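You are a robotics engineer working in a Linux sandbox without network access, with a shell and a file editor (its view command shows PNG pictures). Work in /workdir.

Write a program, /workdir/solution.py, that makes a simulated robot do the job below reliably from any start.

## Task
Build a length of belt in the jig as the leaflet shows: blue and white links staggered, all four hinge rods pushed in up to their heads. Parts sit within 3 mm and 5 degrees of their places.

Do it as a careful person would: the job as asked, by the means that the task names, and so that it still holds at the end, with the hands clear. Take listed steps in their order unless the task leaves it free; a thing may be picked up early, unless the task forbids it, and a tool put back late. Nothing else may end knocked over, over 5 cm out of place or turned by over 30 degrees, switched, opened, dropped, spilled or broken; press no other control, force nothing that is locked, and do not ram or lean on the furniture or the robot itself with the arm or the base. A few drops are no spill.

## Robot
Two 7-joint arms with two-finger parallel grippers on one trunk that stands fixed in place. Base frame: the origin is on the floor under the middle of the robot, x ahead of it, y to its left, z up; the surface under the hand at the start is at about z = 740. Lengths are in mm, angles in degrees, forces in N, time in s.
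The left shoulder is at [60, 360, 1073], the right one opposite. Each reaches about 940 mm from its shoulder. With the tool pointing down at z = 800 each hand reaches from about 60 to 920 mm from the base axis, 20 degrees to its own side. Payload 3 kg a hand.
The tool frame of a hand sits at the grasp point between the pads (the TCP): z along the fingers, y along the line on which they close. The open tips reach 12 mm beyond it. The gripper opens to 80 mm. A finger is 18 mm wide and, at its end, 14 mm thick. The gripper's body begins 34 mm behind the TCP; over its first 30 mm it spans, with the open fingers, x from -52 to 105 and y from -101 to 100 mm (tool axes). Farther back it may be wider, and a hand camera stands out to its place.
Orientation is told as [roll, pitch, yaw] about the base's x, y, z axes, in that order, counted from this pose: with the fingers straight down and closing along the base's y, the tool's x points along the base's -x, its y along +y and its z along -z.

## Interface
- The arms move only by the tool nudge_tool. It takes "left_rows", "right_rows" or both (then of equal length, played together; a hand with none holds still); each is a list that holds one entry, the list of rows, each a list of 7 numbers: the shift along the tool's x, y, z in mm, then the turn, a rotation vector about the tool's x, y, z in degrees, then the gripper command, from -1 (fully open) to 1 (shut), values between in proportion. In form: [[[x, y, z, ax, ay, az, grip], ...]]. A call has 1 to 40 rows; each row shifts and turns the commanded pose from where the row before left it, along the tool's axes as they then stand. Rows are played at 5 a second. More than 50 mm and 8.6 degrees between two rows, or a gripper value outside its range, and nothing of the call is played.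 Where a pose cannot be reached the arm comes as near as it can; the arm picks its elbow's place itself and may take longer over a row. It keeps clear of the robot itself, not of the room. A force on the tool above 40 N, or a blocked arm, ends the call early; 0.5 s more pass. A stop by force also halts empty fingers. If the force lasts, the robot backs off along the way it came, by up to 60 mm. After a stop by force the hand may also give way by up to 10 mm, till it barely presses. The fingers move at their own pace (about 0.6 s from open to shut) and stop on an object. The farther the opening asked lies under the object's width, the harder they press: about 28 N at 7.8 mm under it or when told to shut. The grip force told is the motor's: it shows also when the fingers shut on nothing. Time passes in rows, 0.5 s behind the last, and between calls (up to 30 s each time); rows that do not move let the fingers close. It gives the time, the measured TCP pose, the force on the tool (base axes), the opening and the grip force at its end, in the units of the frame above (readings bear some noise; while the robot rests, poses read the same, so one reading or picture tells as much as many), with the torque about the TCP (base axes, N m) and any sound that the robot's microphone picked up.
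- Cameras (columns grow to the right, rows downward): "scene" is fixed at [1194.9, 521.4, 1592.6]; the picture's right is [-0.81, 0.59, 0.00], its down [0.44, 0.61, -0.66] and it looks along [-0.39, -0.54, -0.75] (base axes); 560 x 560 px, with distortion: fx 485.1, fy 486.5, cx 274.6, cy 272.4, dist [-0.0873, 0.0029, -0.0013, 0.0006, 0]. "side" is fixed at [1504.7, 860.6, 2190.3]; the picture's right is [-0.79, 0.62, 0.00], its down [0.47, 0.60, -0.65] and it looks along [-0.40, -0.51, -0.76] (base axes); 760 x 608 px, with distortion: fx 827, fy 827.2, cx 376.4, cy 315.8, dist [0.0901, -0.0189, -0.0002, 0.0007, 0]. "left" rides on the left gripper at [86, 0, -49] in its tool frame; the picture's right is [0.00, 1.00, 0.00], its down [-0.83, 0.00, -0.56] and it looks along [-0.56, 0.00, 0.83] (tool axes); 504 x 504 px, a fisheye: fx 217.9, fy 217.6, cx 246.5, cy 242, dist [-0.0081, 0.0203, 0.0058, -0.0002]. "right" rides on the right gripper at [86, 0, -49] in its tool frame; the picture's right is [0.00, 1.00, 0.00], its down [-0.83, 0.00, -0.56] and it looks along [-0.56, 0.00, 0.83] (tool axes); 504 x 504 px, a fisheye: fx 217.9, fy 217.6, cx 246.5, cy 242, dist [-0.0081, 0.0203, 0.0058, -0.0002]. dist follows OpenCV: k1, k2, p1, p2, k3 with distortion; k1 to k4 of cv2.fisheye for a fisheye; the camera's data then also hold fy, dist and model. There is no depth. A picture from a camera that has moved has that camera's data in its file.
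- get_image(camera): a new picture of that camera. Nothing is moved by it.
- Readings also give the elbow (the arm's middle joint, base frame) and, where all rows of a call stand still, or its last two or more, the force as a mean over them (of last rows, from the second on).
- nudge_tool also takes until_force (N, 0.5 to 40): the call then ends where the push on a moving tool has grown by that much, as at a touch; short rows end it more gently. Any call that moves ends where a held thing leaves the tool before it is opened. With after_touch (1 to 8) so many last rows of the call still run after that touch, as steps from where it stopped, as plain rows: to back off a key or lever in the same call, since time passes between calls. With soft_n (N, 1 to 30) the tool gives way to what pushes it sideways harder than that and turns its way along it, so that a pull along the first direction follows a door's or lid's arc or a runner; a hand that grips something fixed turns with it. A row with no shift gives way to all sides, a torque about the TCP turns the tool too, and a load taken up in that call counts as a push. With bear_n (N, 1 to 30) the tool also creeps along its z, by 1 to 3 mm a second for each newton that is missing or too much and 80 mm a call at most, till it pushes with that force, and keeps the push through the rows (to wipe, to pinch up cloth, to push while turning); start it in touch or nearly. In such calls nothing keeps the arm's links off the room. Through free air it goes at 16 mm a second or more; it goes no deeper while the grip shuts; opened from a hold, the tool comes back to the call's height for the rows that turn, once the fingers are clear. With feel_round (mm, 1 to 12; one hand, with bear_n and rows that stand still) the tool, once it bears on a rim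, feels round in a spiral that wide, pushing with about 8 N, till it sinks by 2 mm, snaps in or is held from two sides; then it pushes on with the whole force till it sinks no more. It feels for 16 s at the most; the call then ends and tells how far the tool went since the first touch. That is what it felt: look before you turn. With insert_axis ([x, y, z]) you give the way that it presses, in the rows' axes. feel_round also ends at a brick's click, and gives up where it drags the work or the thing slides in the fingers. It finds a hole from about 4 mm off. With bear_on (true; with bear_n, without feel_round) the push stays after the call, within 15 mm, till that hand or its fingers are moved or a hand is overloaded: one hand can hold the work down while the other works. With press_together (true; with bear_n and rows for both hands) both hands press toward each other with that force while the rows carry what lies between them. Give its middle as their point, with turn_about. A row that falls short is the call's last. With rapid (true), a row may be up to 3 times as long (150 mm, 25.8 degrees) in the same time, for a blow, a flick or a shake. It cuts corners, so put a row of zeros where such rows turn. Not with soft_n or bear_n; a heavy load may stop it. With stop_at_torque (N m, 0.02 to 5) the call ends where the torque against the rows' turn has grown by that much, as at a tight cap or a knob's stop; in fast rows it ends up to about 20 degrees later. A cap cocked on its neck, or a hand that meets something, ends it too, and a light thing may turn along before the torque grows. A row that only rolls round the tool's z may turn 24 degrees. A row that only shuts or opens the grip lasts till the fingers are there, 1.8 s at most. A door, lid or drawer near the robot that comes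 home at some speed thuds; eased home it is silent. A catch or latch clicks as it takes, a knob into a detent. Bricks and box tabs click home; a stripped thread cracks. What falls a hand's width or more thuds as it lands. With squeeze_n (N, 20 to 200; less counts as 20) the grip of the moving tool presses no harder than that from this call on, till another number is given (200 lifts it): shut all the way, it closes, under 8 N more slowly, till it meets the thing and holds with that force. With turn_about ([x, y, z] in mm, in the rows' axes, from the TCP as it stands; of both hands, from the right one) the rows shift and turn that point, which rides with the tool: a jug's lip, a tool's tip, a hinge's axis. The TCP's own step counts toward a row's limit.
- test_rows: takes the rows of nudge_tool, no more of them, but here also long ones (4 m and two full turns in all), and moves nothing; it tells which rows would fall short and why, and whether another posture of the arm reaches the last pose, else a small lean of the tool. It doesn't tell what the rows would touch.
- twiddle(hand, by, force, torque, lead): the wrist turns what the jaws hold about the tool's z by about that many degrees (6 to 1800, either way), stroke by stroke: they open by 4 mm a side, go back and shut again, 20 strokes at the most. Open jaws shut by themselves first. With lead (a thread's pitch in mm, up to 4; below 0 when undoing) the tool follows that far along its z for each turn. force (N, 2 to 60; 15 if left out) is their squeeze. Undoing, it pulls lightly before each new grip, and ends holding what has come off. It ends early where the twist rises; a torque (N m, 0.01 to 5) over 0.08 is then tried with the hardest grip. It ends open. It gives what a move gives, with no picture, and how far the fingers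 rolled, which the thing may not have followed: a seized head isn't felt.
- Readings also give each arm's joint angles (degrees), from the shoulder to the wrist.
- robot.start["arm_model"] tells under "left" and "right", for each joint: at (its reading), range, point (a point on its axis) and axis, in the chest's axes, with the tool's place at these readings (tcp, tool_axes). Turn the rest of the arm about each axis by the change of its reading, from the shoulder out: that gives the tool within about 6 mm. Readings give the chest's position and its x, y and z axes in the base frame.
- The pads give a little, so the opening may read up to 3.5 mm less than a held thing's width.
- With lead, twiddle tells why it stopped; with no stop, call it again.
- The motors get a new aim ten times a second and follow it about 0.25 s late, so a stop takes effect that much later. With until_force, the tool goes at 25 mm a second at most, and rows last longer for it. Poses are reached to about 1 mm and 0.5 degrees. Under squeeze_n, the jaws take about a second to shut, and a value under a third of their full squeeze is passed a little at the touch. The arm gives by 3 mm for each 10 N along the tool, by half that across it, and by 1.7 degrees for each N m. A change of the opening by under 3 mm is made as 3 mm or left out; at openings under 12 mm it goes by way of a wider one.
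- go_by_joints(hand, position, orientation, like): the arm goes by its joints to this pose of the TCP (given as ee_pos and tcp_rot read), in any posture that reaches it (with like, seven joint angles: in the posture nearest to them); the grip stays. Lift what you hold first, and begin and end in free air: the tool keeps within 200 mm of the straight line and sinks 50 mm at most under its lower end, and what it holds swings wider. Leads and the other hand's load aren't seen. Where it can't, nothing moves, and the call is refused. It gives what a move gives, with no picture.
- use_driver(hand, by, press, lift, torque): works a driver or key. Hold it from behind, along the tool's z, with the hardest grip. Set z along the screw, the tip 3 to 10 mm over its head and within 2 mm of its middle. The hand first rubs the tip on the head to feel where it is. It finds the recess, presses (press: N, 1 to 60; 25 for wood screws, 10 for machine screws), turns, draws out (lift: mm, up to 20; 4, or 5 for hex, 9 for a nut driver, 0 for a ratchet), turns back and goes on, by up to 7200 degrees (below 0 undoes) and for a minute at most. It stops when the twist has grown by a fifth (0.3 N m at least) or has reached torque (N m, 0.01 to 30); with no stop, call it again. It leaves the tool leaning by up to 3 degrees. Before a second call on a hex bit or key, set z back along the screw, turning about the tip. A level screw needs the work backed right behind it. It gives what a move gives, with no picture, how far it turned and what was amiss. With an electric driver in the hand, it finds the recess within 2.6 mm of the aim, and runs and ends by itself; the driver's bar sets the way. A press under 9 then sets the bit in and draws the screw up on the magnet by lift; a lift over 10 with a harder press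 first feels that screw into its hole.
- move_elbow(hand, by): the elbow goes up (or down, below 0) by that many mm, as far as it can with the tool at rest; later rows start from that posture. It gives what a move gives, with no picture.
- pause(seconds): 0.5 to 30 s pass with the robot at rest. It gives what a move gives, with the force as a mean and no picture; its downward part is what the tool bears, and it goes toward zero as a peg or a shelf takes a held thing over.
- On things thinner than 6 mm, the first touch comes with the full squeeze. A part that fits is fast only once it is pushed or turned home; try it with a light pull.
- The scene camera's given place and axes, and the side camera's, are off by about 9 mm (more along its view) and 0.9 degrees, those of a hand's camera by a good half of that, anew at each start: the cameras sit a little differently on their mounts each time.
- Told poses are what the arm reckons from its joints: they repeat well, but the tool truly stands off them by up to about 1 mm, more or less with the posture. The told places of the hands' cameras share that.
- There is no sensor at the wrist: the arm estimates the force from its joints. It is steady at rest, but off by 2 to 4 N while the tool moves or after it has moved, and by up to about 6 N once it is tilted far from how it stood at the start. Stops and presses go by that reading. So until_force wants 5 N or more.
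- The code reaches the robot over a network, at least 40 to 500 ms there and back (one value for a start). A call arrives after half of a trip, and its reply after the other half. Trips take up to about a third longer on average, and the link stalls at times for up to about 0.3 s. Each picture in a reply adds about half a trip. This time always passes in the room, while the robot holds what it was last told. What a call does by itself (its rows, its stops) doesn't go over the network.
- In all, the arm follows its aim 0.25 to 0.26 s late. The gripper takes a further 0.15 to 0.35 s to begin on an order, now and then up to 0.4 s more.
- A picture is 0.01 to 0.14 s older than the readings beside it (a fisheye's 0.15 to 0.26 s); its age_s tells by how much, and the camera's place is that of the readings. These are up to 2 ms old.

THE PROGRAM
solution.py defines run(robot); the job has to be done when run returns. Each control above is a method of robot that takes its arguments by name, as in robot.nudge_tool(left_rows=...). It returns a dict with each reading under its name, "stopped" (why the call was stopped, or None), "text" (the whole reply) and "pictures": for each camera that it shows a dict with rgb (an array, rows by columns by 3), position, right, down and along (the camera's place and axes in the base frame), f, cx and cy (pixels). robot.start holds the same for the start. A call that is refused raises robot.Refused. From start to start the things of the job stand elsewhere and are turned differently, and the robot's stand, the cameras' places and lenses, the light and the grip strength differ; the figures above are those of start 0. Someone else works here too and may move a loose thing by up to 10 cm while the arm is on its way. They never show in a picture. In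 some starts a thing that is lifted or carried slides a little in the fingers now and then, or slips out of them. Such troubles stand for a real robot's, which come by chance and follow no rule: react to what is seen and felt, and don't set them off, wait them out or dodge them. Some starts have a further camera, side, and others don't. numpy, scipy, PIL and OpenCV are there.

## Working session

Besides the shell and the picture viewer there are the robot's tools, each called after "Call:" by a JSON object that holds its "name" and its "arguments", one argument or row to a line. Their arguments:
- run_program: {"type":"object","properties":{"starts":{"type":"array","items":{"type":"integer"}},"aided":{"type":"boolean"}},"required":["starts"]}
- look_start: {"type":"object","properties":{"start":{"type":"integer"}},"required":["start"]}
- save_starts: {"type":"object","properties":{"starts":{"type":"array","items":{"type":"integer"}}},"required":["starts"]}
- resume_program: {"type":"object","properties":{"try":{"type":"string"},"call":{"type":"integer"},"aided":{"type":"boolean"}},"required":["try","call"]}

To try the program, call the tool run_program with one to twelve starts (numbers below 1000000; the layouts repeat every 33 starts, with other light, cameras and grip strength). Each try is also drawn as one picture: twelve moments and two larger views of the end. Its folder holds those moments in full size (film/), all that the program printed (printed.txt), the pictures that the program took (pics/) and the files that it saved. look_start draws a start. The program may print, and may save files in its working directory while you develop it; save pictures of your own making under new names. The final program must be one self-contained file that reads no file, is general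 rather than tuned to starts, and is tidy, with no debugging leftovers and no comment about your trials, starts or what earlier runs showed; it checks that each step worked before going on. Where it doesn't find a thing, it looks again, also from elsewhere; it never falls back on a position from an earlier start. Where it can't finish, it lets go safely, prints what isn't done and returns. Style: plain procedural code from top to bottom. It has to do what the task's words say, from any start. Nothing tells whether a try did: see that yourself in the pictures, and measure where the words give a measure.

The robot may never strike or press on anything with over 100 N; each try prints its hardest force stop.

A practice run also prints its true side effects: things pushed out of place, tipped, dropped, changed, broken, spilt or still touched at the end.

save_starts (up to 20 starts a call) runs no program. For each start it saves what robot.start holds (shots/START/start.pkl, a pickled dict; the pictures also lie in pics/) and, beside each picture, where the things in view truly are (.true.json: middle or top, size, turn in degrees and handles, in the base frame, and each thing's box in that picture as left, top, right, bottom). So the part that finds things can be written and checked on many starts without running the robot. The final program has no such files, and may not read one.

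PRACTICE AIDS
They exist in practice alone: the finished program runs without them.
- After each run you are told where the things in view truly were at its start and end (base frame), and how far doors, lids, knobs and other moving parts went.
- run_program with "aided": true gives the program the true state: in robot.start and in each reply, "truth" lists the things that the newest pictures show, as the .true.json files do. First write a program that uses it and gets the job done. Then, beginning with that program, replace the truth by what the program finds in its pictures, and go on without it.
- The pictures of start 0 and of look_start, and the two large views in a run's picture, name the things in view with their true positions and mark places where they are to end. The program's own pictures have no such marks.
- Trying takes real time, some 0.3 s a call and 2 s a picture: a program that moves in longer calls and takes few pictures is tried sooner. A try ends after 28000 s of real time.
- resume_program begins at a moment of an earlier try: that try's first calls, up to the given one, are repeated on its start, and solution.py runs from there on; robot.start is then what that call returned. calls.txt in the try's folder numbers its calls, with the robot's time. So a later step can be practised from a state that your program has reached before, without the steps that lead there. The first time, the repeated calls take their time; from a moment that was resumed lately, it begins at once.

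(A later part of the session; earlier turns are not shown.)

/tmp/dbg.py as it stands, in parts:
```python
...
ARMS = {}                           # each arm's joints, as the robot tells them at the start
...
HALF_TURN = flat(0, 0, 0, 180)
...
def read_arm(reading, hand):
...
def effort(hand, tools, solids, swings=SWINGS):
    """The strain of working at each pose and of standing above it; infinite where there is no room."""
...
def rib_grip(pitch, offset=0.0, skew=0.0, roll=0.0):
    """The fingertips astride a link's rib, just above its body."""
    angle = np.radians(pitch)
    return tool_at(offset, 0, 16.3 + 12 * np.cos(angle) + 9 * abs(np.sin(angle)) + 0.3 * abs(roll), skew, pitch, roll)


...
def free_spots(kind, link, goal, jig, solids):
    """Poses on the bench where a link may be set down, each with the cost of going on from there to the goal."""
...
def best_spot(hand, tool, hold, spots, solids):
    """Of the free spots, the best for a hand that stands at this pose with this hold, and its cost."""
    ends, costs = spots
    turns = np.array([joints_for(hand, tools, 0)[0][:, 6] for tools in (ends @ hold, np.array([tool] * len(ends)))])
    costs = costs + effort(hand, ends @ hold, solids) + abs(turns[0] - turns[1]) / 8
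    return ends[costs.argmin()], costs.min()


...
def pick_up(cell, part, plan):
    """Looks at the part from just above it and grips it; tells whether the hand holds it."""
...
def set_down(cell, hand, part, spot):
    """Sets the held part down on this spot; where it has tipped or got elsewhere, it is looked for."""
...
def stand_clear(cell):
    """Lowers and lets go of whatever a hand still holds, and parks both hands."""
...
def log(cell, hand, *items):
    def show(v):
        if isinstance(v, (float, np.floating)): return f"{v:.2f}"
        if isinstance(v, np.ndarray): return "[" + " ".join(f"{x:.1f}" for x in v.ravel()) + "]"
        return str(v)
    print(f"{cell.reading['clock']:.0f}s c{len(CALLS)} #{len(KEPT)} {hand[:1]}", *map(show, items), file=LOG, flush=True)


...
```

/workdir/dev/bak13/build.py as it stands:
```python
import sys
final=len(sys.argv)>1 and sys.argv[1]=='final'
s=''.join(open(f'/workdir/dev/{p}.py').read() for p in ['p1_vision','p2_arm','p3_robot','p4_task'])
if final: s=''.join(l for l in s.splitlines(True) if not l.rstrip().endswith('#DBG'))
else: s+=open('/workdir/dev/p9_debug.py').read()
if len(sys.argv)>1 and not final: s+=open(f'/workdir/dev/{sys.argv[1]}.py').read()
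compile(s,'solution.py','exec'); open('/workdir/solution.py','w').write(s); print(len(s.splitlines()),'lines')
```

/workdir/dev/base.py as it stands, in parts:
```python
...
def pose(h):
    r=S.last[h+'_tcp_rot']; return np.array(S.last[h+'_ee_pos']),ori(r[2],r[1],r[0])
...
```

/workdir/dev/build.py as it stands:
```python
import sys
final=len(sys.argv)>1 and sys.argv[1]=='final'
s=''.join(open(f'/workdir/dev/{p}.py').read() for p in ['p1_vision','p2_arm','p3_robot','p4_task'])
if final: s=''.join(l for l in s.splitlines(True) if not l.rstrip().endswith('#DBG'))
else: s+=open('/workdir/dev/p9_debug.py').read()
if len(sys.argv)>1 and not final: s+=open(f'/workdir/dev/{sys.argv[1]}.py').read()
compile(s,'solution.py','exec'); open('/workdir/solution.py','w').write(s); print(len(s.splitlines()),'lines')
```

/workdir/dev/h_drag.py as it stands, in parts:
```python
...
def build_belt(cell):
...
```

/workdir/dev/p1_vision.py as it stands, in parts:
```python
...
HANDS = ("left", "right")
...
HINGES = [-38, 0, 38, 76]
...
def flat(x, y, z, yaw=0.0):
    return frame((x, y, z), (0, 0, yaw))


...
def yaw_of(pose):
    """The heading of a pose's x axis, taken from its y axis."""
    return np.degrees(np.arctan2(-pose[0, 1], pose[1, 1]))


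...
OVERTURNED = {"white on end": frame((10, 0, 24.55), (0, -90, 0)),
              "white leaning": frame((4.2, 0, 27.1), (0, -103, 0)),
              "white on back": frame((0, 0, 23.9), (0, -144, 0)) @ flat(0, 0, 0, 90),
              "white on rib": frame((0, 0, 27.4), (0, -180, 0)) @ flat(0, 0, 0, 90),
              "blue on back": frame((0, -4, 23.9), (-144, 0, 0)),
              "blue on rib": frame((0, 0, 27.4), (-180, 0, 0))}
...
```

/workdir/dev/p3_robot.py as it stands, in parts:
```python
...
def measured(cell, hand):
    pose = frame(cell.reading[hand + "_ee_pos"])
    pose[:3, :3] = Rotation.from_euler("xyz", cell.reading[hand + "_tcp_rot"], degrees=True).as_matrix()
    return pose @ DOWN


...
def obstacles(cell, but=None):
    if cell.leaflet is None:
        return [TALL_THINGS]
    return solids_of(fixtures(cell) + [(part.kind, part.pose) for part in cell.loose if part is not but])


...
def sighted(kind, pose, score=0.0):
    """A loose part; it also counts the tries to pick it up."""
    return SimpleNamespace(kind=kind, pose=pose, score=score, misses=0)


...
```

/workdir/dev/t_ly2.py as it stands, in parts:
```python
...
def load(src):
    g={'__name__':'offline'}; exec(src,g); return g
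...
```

Call:
{"name": "run_program", "arguments": {
  "starts": [10],
  "aided": true
}}

```text
start 10: the program ran to its end; ended at 190 s after 103 calls; force stops 0; side effects: none; picture: runs/053_start10/film.png
truly, at the start (base frame, mm): long belt link middle [415.0, 127.0, 754.0], turned 45.0 degrees; short belt link middle [883.0, 333.0, 754.0], turned 0.0 degrees; long belt link middle [568.0, 222.0, 754.0], turned -90.0 degrees; short belt link middle [714.0, 408.0, 754.0], turned 75.0 degrees; long belt link middle [696.0, 245.0, 754.0], turned -149.0 degrees; short belt link middle [590.0, 331.0, 754.0], turned 114.0 degrees; long belt link middle [778.0, -382.0, 754.0], turned -169.0 degrees; short belt link middle [484.0, -105.0, 754.0], turned -147.0 degrees; hinge rod middle [476.0, -363.0, 759.0], turned -53.0 degrees; hinge rod middle [503.0, -342.0, 759.0], turned -53.0 degrees; hinge rod middle [530.0, -321.0, 759.0], turned -53.0 degrees; hinge rod middle [557.0, -301.0, 759.0], turned -53.0 degrees; rod rest middle [513.0, -327.0, 750.0], turned -53.0 degrees
truly, at the end (base frame, mm): long belt link middle [415.0, 127.0, 754.0], turned 45.0 degrees; short belt link middle [883.0, 333.0, 754.0], turned 0.0 degrees; long belt link middle [568.0, 222.0, 754.0], turned -90.0 degrees; short belt link middle [714.0, 408.0, 754.0], turned 75.0 degrees; long belt link middle [696.0, 245.0, 754.0], turned -149.0 degrees; short belt link middle [590.0, 331.0, 754.0], turned 114.0 degrees; long belt link middle [778.0, -382.0, 754.0], turned -169.0 degrees; short belt link middle [484.0, -105.0, 754.0], turned -147.0 degrees; hinge rod middle [601.0, -155.0, 760.0], turned -95.0 degrees; hinge rod middle [608.0, -211.0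, 759.0], turned -98.0 degrees; hinge rod middle [642.0, -218.0, 759.0], turned -98.0 degrees; hinge rod middle [676.0, -224.0, 759.0], turned -98.0 degrees
start [('hinge rod', [476.0, -363.0, 759.0], -53.0, 0), ('hinge rod', [503.0, -342.0, 759.0], -53.0, 0), ('hinge rod', [530.0, -321.0, 759.0], -53.0, 0), ('hinge rod', [557.0, -301.0, 759.0], -53.0, 0), ('rod rest', [513.0, -327.0, 750.0], -53.0, 0)]
lifted 40 [('hinge rod', [477.0, -364.0, 770.0], -53.0, 10), ('hinge rod', [503.0, -342.0, 759.0], -53.0, 0), ('hinge rod', [530.0, -321.0, 759.0], -53.0, 0), ('hinge rod', [557.0, -301.0, 759.0], -53.0, 0), ('rod rest', [513.0, -327.0, 750.0], -53.0, 0)]
carried 40 [('hinge rod', [603.0, -156.0, 770.0], -90.0, 10), ('hinge rod', [503.0, -342.0, 759.0], -53.0, 0), ('hinge rod', [530.0, -321.0, 759.0], -53.0, 0), ('hinge rod', [557.0, -301.0, 759.0], -53.0, 0), ('rod rest', [513.0, -327.0, 750.0], -53.0, 0)]
put back [('hinge rod', [476.0, -363.0, 759.0], -53.0, 0), ('hinge rod', [503.0, -342.0, 759.0], -53.0, 0), ('hinge rod', [530.0, -321.0, 759.0], -53.0, 0), ('hinge rod', [557.0, -301.0, 759.0], -53.0, 0), ('rod rest', [513.0, -327.0, 750.0], -53.0, 0)]
lifted 0 [('hinge rod', [478.0, -364.0, 770.0], -53.0, 10), ('hinge rod', [503.0, -342.0, 759.0], -53.0, 0), ('hinge rod', [530.0, -321.0, 759.0], -53.0, 0), ('hinge rod', [557.0, -301.0, 759.0], -53.0, 0), ('rod rest', [513.0, -327.0, 750.0], -53.0, 0)]
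carried 0 [('hinge rod', [601.0, -155.0, 771.0], -90.0, 10), ('hinge rod', [608.0, -211.0, 759.0], -99.0, 0), ('hinge rod', [642.0, -218.0, 759.0], -98.0, 0), ('hinge rod', [676.0, -224.0, 759.0], -98.0, 0), ('rod rest', [627.0, -205.0, 750.0], -99.0, 0)]
Not done: the blue link of row 1 is not in its place.
Not done: the white link of row 1 is not in its place.
Not done: the white link of row 2 is not in its place.
Not done: the blue link of row 2 is not in its place.
Not done: the blue link of row 3 is not in its place.
Not done: the white link of row 3 is not in its place.
Not done: the white link of row 4 is not in its place.
Not done: the blue link of row 4 is not in its place.
Not done: the rod behind row 1 is not pushed home.
Not done: the rod behind row 2 is not pushed home.
Not done: the rod behind row 3 is not pushed home.
Not done: the rod behind row 4 is not pushed home.
real time 210 cpu 35
```

```bash
cd /workdir; cp dev/bak13/solution_final5.py solution.py; d=$(ls -d runs/*_start10 | tail -1); echo $d; grep -a "travel" $d/log.txt | tail -9 | cut -c1-140
```

```text
runs/053_start10
76s c44 #8 l travel [631.9 39.8 871.0] -69.89 rows 14 top 871.00 swing 0 lift 0 berth 16
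82s c48 #9 l travel [647.1 31.1 871.0] -169.89 rows 14 top 871.00 swing 0 lift 0 berth 16
88s c53 #10 l travel [430.0 500.0 1070.0] -15.00 rows 25 top 1070.00 swing 0 lift 0 berth 16
120s c57 #10 r travel [521.7 -423.3 808.0] 127.27 rows 19 top 1070.00 swing 0 lift 0 berth 16
137s c67 #11 r travel [602.3 -227.8 781.0] 90.02 rows 10 top 819.78 swing 0 lift 6.06 berth 16
143s c72 #11 r travel [520.8 -421.7 799.0] 127.04 rows 10 top 825.14 swing 0 lift 0 berth 16
159s c83 #12 r travel [520.8 -421.7 808.0] 127.04 rows 2 top 808.01 swing 0 lift 0 berth 16
172s c92 #13 r travel [602.3 -227.8 781.0] 90.02 rows 10 top 787.75 swing 0 lift 6.06 berth 16
184s c99 #13 r travel [430.0 -500.0 1070.0] 15.00 rows 19 top 1070.00 swing 0 lift 0 berth 16
```

```bash
cd /workdir/dev; cat > h_lean.py <<'E'


# test hook: stands white links on end, leaning on their ribs, so that they have to be found and righted
RNG = np.random.default_rng(1)
FLIPS = [0]
real_step = try_next_step


def overturn(cell, part):
    solids = obstacles(cell, part)
    tipped = flat(0, 0, 1.5) @ OVERTURNED["white leaning"]
    plans = []
    for hand, start in itertools.product(HANDS, (part.pose, part.pose @ HALF_TURN)):
        for grip in (rib_grip(-34, 12, 180), rib_grip(50, 12, 0), rib_grip(50, 12, 180), rib_grip(-34, 12, 0)):
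            if (tipped @ grip)[2, 2] < -0.3:
                plans.append(SimpleNamespace(cost=effort(hand, [start @ grip], solids)[0] + RNG.uniform(0, 30), hand=hand, start=start, grip=grip, hold=tipped @ grip, opening=24))
    best = None
    ends, costs = free_spots("white", part.pose, cell.jig, cell.jig, solids)
    for plan in sorted(plans, key=lambda plan: plan.cost):
        if plan.cost < 100:
            end, cost = best_spot(plan.hand, plan.start @ plan.grip, plan.hold, (ends, np.minimum(costs, 60) + RNG.uniform(0, 100, len(costs))), solids)
            if cost < np.inf:
                log(cell, plan.hand, "TESTFLIP", part.pose[:3, 3], end[:3, 3], yaw_of(end))
                cell.last_hand = plan.hand
                if pick_up(cell, part, plan):
                    part.kind = "white leaning"
                    set_down(cell, plan.hand, part, end)
                return True
    return False


def try_next_step(cell):
    whites = [part for part in cell.loose if part.kind == "white"]
    if FLIPS[0] < 5 and not any(part.kind in OVERTURNED for part in cell.loose):
        FLIPS[0] += 1
        for k in RNG.permutation(len(whites)):
            if overturn(cell, whites[k]):
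                return True
    if FLIPS[0] >= 5 and not any(part.kind in OVERTURNED for part in cell.loose):
        cell.gaps = dict.fromkeys(HINGES, 0)
        cell.laid = list(range(8))
        return True
    return real_step(cell)
E
python3 build.py h_lean
```

```text
1940 lines
```

Call:
{"name": "run_program", "arguments": {
  "starts": [11,141],
  "aided": true
}}

```text
start 11: the program ran to its end; ended at 315 s after 160 calls; force stops 0; side effects: none; picture: runs/054_start11/film.png
truly, at the start (base frame, mm): long belt link middle [386.0, 235.0, 754.0], turned 160.0 degrees; short belt link middle [401.0, 133.0, 754.0], turned 174.0 degrees; long belt link middle [556.0, 152.0, 754.0], turned -83.0 degrees; short belt link middle [549.0, 408.0, 754.0], turned -151.0 degrees; long belt link middle [696.0, 134.0, 754.0], turned 16.0 degrees; short belt link middle [495.0, 315.0, 754.0], turned -44.0 degrees; long belt link middle [432.0, -151.0, 754.0], turned -154.0 degrees; short belt link middle [633.0, -188.0, 754.0], turned -76.0 degrees; hinge rod middle [459.0, -321.0, 759.0], turned -116.0 degrees; hinge rod middle [490.0, -336.0, 759.0], turned -116.0 degrees; hinge rod middle [520.0, -351.0, 759.0], turned -116.0 degrees; hinge rod middle [551.0, -366.0, 759.0], turned -116.0 degrees; rod rest middle [508.0, -338.0, 750.0], turned -116.0 degrees
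truly, at the end (base frame, mm): long belt link middle [386.0, 235.0, 754.0], turned 160.0 degrees; short belt link middle [571.0, 31.0, 784.0], turned -90.0 degrees; long belt link middle [533.0, 5.0, 784.0], turned -90.0 degrees; short belt link middle [549.0, 408.0, 754.0], turned -151.0 degrees; long belt link middle [696.0, 134.0, 754.0], turned 16.0 degrees; short belt link middle [495.0, 315.0, 754.0], turned -44.0 degrees; long belt link middle [432.0, -151.0, 754.0], turned -154.0 degrees; short belt link middle [533.0, -69.0, 784.0], turned -90.0 degrees; hinge rod middle [459.0, -321.0, 759.0], turned -116.0 degrees; hinge rod middle [490.0, -336.0, 759.0], turned -116.0 degrees; hinge rod middle [520.0, -351.0, 759.0], turned -116.0 degrees; hinge rod middle [551.0, -366.0, 759.0], turned -116.0 degrees; rod rest middle [508.0, -338.0, 750.0], turned -116.0 degrees
real time 426 cpu 114

start 141: the program ran to its end; ended at 292 s after 176 calls; force stops 0; side effects: none; picture: runs/054_start141/film.png
truly, at the start (base frame, mm): long belt link middle [846.0, -3.0, 754.0], turned 50.0 degrees; short belt link middle [589.0, -275.0, 754.0], turned 149.0 degrees; long belt link middle [733.0, -126.0, 754.0], turned 105.0 degrees; short belt link middle [496.0, -190.0, 754.0], turned 116.0 degrees; long belt link middle [608.0, -180.0, 754.0], turned 167.0 degrees; short belt link middle [801.0, -278.0, 754.0], turned -139.0 degrees; long belt link middle [674.0, 218.0, 754.0], turned 16.0 degrees; short belt link middle [571.0, 268.0, 754.0], turned -4.0 degrees; hinge rod middle [790.0, 407.0, 759.0], turned 63.0 degrees; hinge rod middle [759.0, 423.0, 759.0], turned 63.0 degrees; hinge rod middle [729.0, 438.0, 759.0], turned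 63.0 degrees; hinge rod middle [699.0, 453.0, 759.0], turned 63.0 degrees; belt leaflet middle [377.0, 105.0, 873.0], turned 89.0 degrees; rod rest middle [741.0, 425.0, 750.0], turned 63.0 degrees
truly, at the end (base frame, mm): long belt link middle [716.0, -351.0, 754.0], turned 45.0 degrees; short belt link middle [679.0, 20.0, 784.0], turned -90.0 degrees; long belt link middle [733.0, -126.0, 754.0], turned 105.0 degrees; short belt link middle [496.0, -190.0, 754.0], turned 116.0 degrees; long belt link middle [608.0, -180.0, 754.0], turned 167.0 degrees; short belt link middle [801.0, -278.0, 754.0], turned -139.0 degrees; long belt link middle [718.0, 44.0, 784.0], turned -90.0 degrees; short belt link middle [717.0, 119.0, 784.0], turned 90.0 degrees; hinge rod middle [790.0, 407.0, 759.0], turned 63.0 degrees; hinge rod middle [759.0, 423.0, 759.0], turned 63.0 degrees; hinge rod middle [729.0, 438.0, 759.0], turned 63.0 degrees; hinge rod middle [699.0, 453.0, 759.0], turned 63.0 degrees
real time 365 cpu 73
```

```bash
cd /workdir; cp dev/bak13/solution_final5.py solution.py; for d in runs/054_*; do echo $d; grep -a "TESTFLIP\|FALLEN\|PLAN\|MISSED\|STOP\|NOTE" $d/log.txt | cut -c1-135; done
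```

```text
runs/054_start11
78s c52 #10 l PLAN 0 blue [555.7 152.3 740.0] cost 12.68 [0.0 0.0 0.0] 0.00 to [533.2 4.6 770.0]
118s c60 #12 l FALLEN blue 0.81 [562.5 209.9 740.0] 97.69 0.00
118s c60 #12 l PLAN 0 blue [562.5 209.9 740.0] cost 12.84 [0.0 0.0 0.0] 0.00 to [533.2 4.6 770.0]
176s c85 #16 r PLAN 1 white [632.6 -188.4 740.0] cost 13.68 [0.0 0.0 0.0] 0.00 to [532.9 -70.4 770.0]
244s c125 #20 r PLAN 2 white [401.0 133.1 740.0] cost 13.72 [0.0 0.0 0.0] 0.00 to [571.3 29.4 770.0]
runs/054_start141
67s c52 #10 r PLAN 0 blue [845.1 -2.8 740.0] cost 93.86 [0.0 -15.0 0.0] -37.00 to [716.2 -349.9 740.0]
129s c72 #12 l PLAN 0 blue [674.1 218.1 740.0] cost 14.26 [0.0 0.0 0.0] 0.00 to [717.2 45.1 770.0]
182s c108 #16 l PLAN 1 white [571.2 268.7 740.0] cost 13.01 [0.0 0.0 0.0] 0.00 to [717.2 120.1 770.0]
230s c138 #20 r PLAN 2 white [589.2 -274.9 740.0] cost 12.68 [0.0 0.0 0.0] 0.00 to [679.2 20.1 770.0]
```

```bash
cd /workdir/dev; cat > mkres.py <<'E'
import sys,pickle,numpy as np,re
run,view=sys.argv[1],int(sys.argv[2]); d=f'/workdir/runs/{run}/'
start,calls=pickle.load(open(d+'calls.pkl','rb')); K=pickle.load(open(d+'views.pkl','rb'))
v=K[view]; mounts={}
for k in K[12:view+1]: mounts[k['hand']]=(np.linalg.inv(k['tool'])@k['eye']).tolist()
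model={k:start[k] for k in ('arm_model','chest position','chest axes')}
print(f'''

def inner_run(robot):
    ARMS.update({{hand: read_arm({model!r}, hand) for hand in HANDS}})
    cell = SimpleNamespace(robot=robot, reading=robot.start, opening=dict.fromkeys(HANDS, 80), last_hand="right",
                           jig=np.array({v['jig'].tolist()}), leaflet=np.array({v['leaflet'].tolist()}), rests=[], loose=[], doubted=[], laid={v['laid']}, gaps={{}},
                           strokes=dict.fromkeys(HINGES, 0), sweeps=0)
    cell.aim = {{hand: measured(cell, hand) for hand in HANDS}}
    cell.mount = {{hand: np.array(m) for hand, m in {mounts!r}.items()}}
    def add(kind, *pose):
        cell.loose.append(sighted(kind, flat(*pose), 0.8))
{sys.argv[3]}
    build_belt(cell)
    stand_clear(cell)
    print(cell.laid, cell.gaps)
''')
E
python3 mkres.py 047_start141 49 '    add("blue", 824.6, -85.8, 740, 47.6)
    for x, y in ((732.5, 518.7), (824, 472), (763.2, 503.2), (793.4, 488.4)):
        add("rod", x, y, 759, 63.5)
    cell.rests = [("rest", part.pose) for part in cell.loose if part.kind == "rod"]
    find_again(cell, "right", sighted("white", flat(732.4, 36.2, 831)))' > h_res141.py; python3 build.py h_res141; sed -n 354,358p ../runs/047_start141/calls.txt
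```

```text
1917 lines
354 664.8 s nudge_tool
355 669.3 s nudge_tool
356 671.1 s nudge_tool
357 672.5 s nudge_tool
358 674.0 s go_by_joints
```

Call:
{"name": "resume_program", "arguments": {
  "try": "047_start141",
  "call": 356,
  "aided": true
}}

```text
start 141: the program ran to its end; ended at 1178 s after 274 calls; force stops 1, the hardest at 61 N; side effects: none; picture: runs/055_start141/film.png
truly, at the start (base frame, mm): long belt link middle [846.0, -3.0, 754.0], turned 50.0 degrees; short belt link middle [589.0, -275.0, 754.0], turned 149.0 degrees; long belt link middle [733.0, -126.0, 754.0], turned 105.0 degrees; short belt link middle [496.0, -190.0, 754.0], turned 116.0 degrees; long belt link middle [608.0, -180.0, 754.0], turned 167.0 degrees; short belt link middle [801.0, -278.0, 754.0], turned -139.0 degrees; long belt link middle [674.0, 218.0, 754.0], turned 16.0 degrees; short belt link middle [571.0, 268.0, 754.0], turned -4.0 degrees; hinge rod middle [790.0, 407.0, 759.0], turned 63.0 degrees; hinge rod middle [759.0, 423.0, 759.0], turned 63.0 degrees; hinge rod middle [729.0, 438.0, 759.0], turned 63.0 degrees; hinge rod middle [699.0, 453.0, 759.0], turned 63.0 degrees; belt leaflet middle [377.0, 105.0, 873.0], turned 89.0 degrees; rod rest middle [741.0, 425.0, 750.0], turned 63.0 degrees
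truly, at the end (base frame, mm): long belt link middle [602.0, 94.0, 784.0], turned 90.0 degrees; short belt link middle [679.0, 19.0, 784.0], turned -90.0 degrees; long belt link middle [640.0, 44.0, 784.0], turned 90.0 degrees; short belt link middle [602.0, 19.0, 784.0], turned 90.0 degrees; long belt link middle [678.0, 94.0, 784.0], turned 90.0 degrees; short belt link middle [640.0, 119.0, 784.0], turned -90.0 degrees; long belt link middle [717.0, 44.0, 784.0], turned -90.0 degrees; short belt link middle [717.0, 119.0, 784.0], turned 90.0 degrees; hinge rod middle [583.0, 78.0, 776.0], turned 90.0 degrees; hinge rod middle [621.0, 77.0, 776.0], turned 90.0 degrees; hinge rod middle [659.0, 77.0, 776.0], turned 90.0 degrees; hinge rod middle [698.0, 77.0, 776.0], turned 90.0 degrees
[0, 1, 2, 3, 4, 5, 6, 7] {-38: np.float64(-1.148946201294308), 0: np.float64(-1.4035843481739505), 38: np.float64(-1.0812775694054437), 76: np.float64(0.11616346798177801)}
real time 1311 cpu 199
```

```bash
cd /workdir; cp dev/bak13/solution_final5.py solution.py; for d in runs/055_*; do echo $d; grep -a "FALLEN\|PLAN\|MISSED\|STOP\|NOTE\|gripped\|close white\|LOST\|ROD GAP" $d/log.txt | cut -c1-150; done
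```

```text
runs/055_start141
675s c4 #1 r FALLEN white leaning 0.76 [790.2 79.9 740.0] -169.03 0.00
675s c4 #1 l PLAN 6 white leaning [790.2 79.9 740.0] cost 101.72 [12.0 0.0 0.0] -27.00 to [744.1 266.1 740.0]
718s c13 #2 l close white leaning [790.3 80.1 740.0] -169.55 moved 0.52 0.67 aslant [-0.9 -0.2 1.5] [-0.1 -1.0 0.1] 0.75
725s c16 #2 l gripped 6.00 43.90 [0.2, 1.2, -0.1]
736s c23 #2 l LOST white leaning [744.0 265.9 739.1] [195.8 -83.9 -30.9]
744s c29 #3 l FALLEN white 0.82 [742.7 265.0 740.0] 94.85 0.00
744s c29 #3 l PLAN 6 white [742.7 265.0 740.0] cost 15.31 [0.0 0.0 0.0] 0.00 to [603.2 20.1 770.0]
773s c33 #4 l close white [742.9 264.7 740.0] 94.51 moved 0.41 0.87 aslant [0.4 -0.0 0.5] [-0.2 0.1 0.1] 0.87
778s c36 #4 l gripped 5.30 44.20 [-0.9, 1.4, -0.2]
799s c53 #7 r PLAN 7 blue [824.6 -85.8 740.0] cost 34.56 [0.0 -17.0 0.0] 0.00 to [603.2 95.1 770.0]
821s c65 #8 r gripped 5.10 43.30 [0.1, 1.7, -0.8]
824s c68 #8 r   stride 4 13 13 [84.4 -53.7 8.2] [-7.9 3.9 0.8 -7.3 -3.8 -0.4 10.4] STOP stopped (right hand): the force on the tool passed its limit a
826s c69 #8 r LOST blue [688.6 41.4 817.1] [-28.7 -28.4 47.1]
859s c84 #11 r FALLEN blue 0.72 [707.3 37.1 795.1] 90.13 29.21
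859s c84 #11 r PLAN 7 blue [707.3 37.1 795.1] cost 25.36 [0.0 0.0 0.0] 0.00 to [603.2 95.1 770.0]
900s c92 #12 r gripped 5.10 43.80 [0.5, 2.0, 0.5]
924s c114 #16 l PLAN ROD -38 [732.5 518.7 759.0] 15.18 roll 0.00 [-0.0 -14.0 -0.0]
944s c126 #17 l gripped 10.80 43.80 [0.9, -0.4, 1.9]
985s c149 #21 l ROD GAP -38 [-0.3 0.7 0.5] 0.64
989s c153 #22 l PLAN ROD 0 [763.2 503.2 759.0] 15.67 roll 0.00 [-0.0 -14.0 -0.0]
1003s c161 #23 l gripped 11.00 43.80 [1.2, -0.9, 1.3]
1049s c190 #27 l ROD GAP 0 [-0.7 1.4 0.6] 0.70
1054s c194 #28 l PLAN ROD 38 [793.4 488.4 759.0] 18.42 roll 0.00 [-0.0 -14.0 -0.0]
1066s c202 #29 l gripped 10.80 43.60 [0.4, -1.7, 0.0]
1110s c228 #33 l ROD GAP 38 [-0.9 0.9 0.4] 0.70
1110s c228 #33 l PLAN ROD 76 [824.0 472.0 759.0] 29.38 roll 12.00 [11.9 -13.9 -1.5]
1122s c235 #34 l gripped 10.80 44.00 [1.3, -0.6, -0.3]
1171s c267 #38 l ROD GAP -38 [-1.1 1.4 0.1] 0.68
1171s c268 #39 l ROD GAP 0 [-1.4 1.6 0.1] 0.66
1171s c269 #40 l ROD GAP 38 [-1.1 1.4 0.2] 0.73
1171s c270 #41 l ROD GAP 76 [0.1 1.1 0.6] 0.73
```

```bash
cd /workdir; cmp solution.py dev/bak13/solution_final5.py && echo validated-version-in-place; grep -a "^8[0-3][0-9]s" runs/055_start141/log.txt | cut -c1-260; python3 - <<'E'
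import pickle,numpy as np
s,C=pickle.load(open('runs/055_start141/calls.pkl','rb'))
for i in range(64,70):
    n,a,r=C[i]; print(i+1,n,{k:v for k,v in a.items() if 'rows' not in k},r['right_ee_pos'],r['right_tcp_rot'],r['right_wrist_force'],r['right_opening'],r['stopped'])
print(C[67][2]['text'][:500])
E
for f in runs/0*/log.txt; do grep -a -H "passed its limit" $f | grep -a stride | cut -c6-120; done
```

```text
validated-version-in-place
802s c55 #7 l   stride 0 16 24 [-0.5 -0.2 0.5] [1.4 -0.1 -1.3 -0.1 -0.6 0.1 0.4] 
805s c56 #7 l   stride 16 24 24 [-0.1 -0.1 -0.1] [-0.0 -0.2 0.1 0.2 -0.0 -0.3 0.0] 
806s c57 #7 r travel [824.6 -85.8 815.4] 47.60 rows 28 top 1070.00 swing 0 lift 0 berth 16
811s c59 #7 r   stride 0 16 27 [-0.4 -0.7 -0.0] [-1.2 -0.0 1.2 0.1 -0.9 0.0 0.6] 
813s c60 #7 r   stride 16 27 27 [-0.6 -0.6 0.1] [0.3 -0.0 -0.4 -0.0 0.6 0.4 -0.1] 
814s c62 #8 r close blue [824.1 -86.5 740.0] 47.37 moved 0.88 0.82 aslant [0.2 -0.0 -0.2] [-0.1 -0.1 -0.0] 0.80
817s c63 #8 r settled 0 [0.3 -0.1 0.1] [-0.0 0.3 0.2] aim [-0.0 0.0 0.0]
819s c64 #8 r down 0.28 [0.1 -0.3 -0.0]
821s c65 #8 r gripped 5.10 43.30 [0.1, 1.7, -0.8]
821s c65 #8 r travel [603.2 95.1 836.4] 90.02 rows 14 top 838.48 swing 0 lift 0 berth 16
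823s c67 #8 r   stride 0 4 13 [-0.6 0.1 0.3] [-0.7 -0.1 1.0 0.3 -1.3 -0.2 0.7] 
824s c68 #8 r   stride 4 13 13 [84.4 -53.7 8.2] [-7.9 3.9 0.8 -7.3 -3.8 -0.4 10.4] STOP stopped (right hand): the force on the tool passed its limit at 61 N (
826s c69 #8 r LOST blue [688.6 41.4 817.1] [-28.7 -28.4 47.1]
832s c71 #8 r FIND AGAIN blue [688.6 41.4 817.1]
832s c71 #8 r travel [677.0 5.5 896.0] 72.56 rows 4 top 896.00 swing 0 lift 0 berth 16
834s c73 #8 r   stride 0 3 3 [0.4 -0.3 0.4] [-0.7 0.0 0.8 -0.0 -0.7 -0.0 0.4] 
836s c75 #9 r   about
836s c75 #9 r travel [724.0 30.0 896.0] 162.56 rows 13 top 896.00 swing 0 lift 0 berth 16
65 nudge_tool {} [824.2, -86.8, 770.5] [0.2, -16.9, 47.5] [0.1, 1.7, -0.8] 5.1 None
66 nudge_tool {} [824.3, -86.6, 803.2] [0.2, -16.9, 47.5] [0.0, 1.1, -1.5] 5.1 None
67 go_by_joints {'hand': 'right', 'position': [756.1299143170493, -30.653222608938236, 833.4071466147299], 'orientation': [-0.00020518234667315217, -16.99980011528541, 60.494908327374105], 'like': [24.14985063103122, 50.598722932701484, 0.13846153846153847, 81.33335471515429, 17.15516922849907, 35.44877310943219, -49.1843457553814]} [755.5, -30.6, 833.7] [0.0, -17.0, 60.4] [0.9, 1.1, -1.5] 4.8 None
68 go_by_joints {'hand': 'right', 'position': [603.1809970352333, 95.07234470372657, 838.4840450108815], 'orientation': [0.0, -17.0, 90.02107880169217], 'like': [38.57784006349835, 40.994350785315305, 0.0, 96.86499131100526, 24.287354760040625, 33.762409042406304, -70.75102009930336]} [687.6, 41.4, 846.7] [-1.1, -18.0, 75.9] [-0.1, 1.2, -1.7] 0.0 stopped (right hand): the force on the tool passed its limit at 61 N (the readings are from after the stop); the commanded pose is now the measured one
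69 nudge_tool {} [687.9, 41.0, 847.5] [-1.1, -18.1, 75.8] [-0.1, 1.3, -1.2] 0.0 None
70 nudge_tool {} [687.9, 41.0, 847.5] [-1.1, -18.1, 75.8] [-0.1, 1.3, -1.2] 22.1 None
clock: 824.4
left_ee_pos: [430.7, 499.8, 1069.8]
left_tcp_rot: [0.2, -0.1, -15.0]
left_wrist_force: [1.5, 0.1, 0.7]
left_wrist_torque: [-0.1, 0.15, 0.07]
left_opening: 16.1
left_grasp_force: 0.1
left_joint angles: [-20.7, -26.7, 0.0, 146.0, 0.0, 60.5, -35.7]
left_elbow: [-4.2, 336.0, 1392.1]
right_ee_pos: [687.6, 41.4, 846.7]
right_tcp_rot: [-1.1, -18.0, 75.9]
right_wrist_force: [-0.1, 1.2, -1.7]
right_wrist_torque: [-0.15, -0.07, -0.05]
right_opening: 0.0
right_grasp_force: 34.1
right_joint ang
013_start112/log.txt:508s c363 #62 r   stride 0 5 8 [82.4 3.3 3.8] [-4.4 9.0 0.9 -16.7 -1.4 6.9 -2.4] STOP stopped 
055_start141/log.txt:824s c68 #8 r   stride 4 13 13 [84.4 -53.7 8.2] [-7.9 3.9 0.8 -7.3 -3.8 -0.4 10.4] STOP stoppe
```

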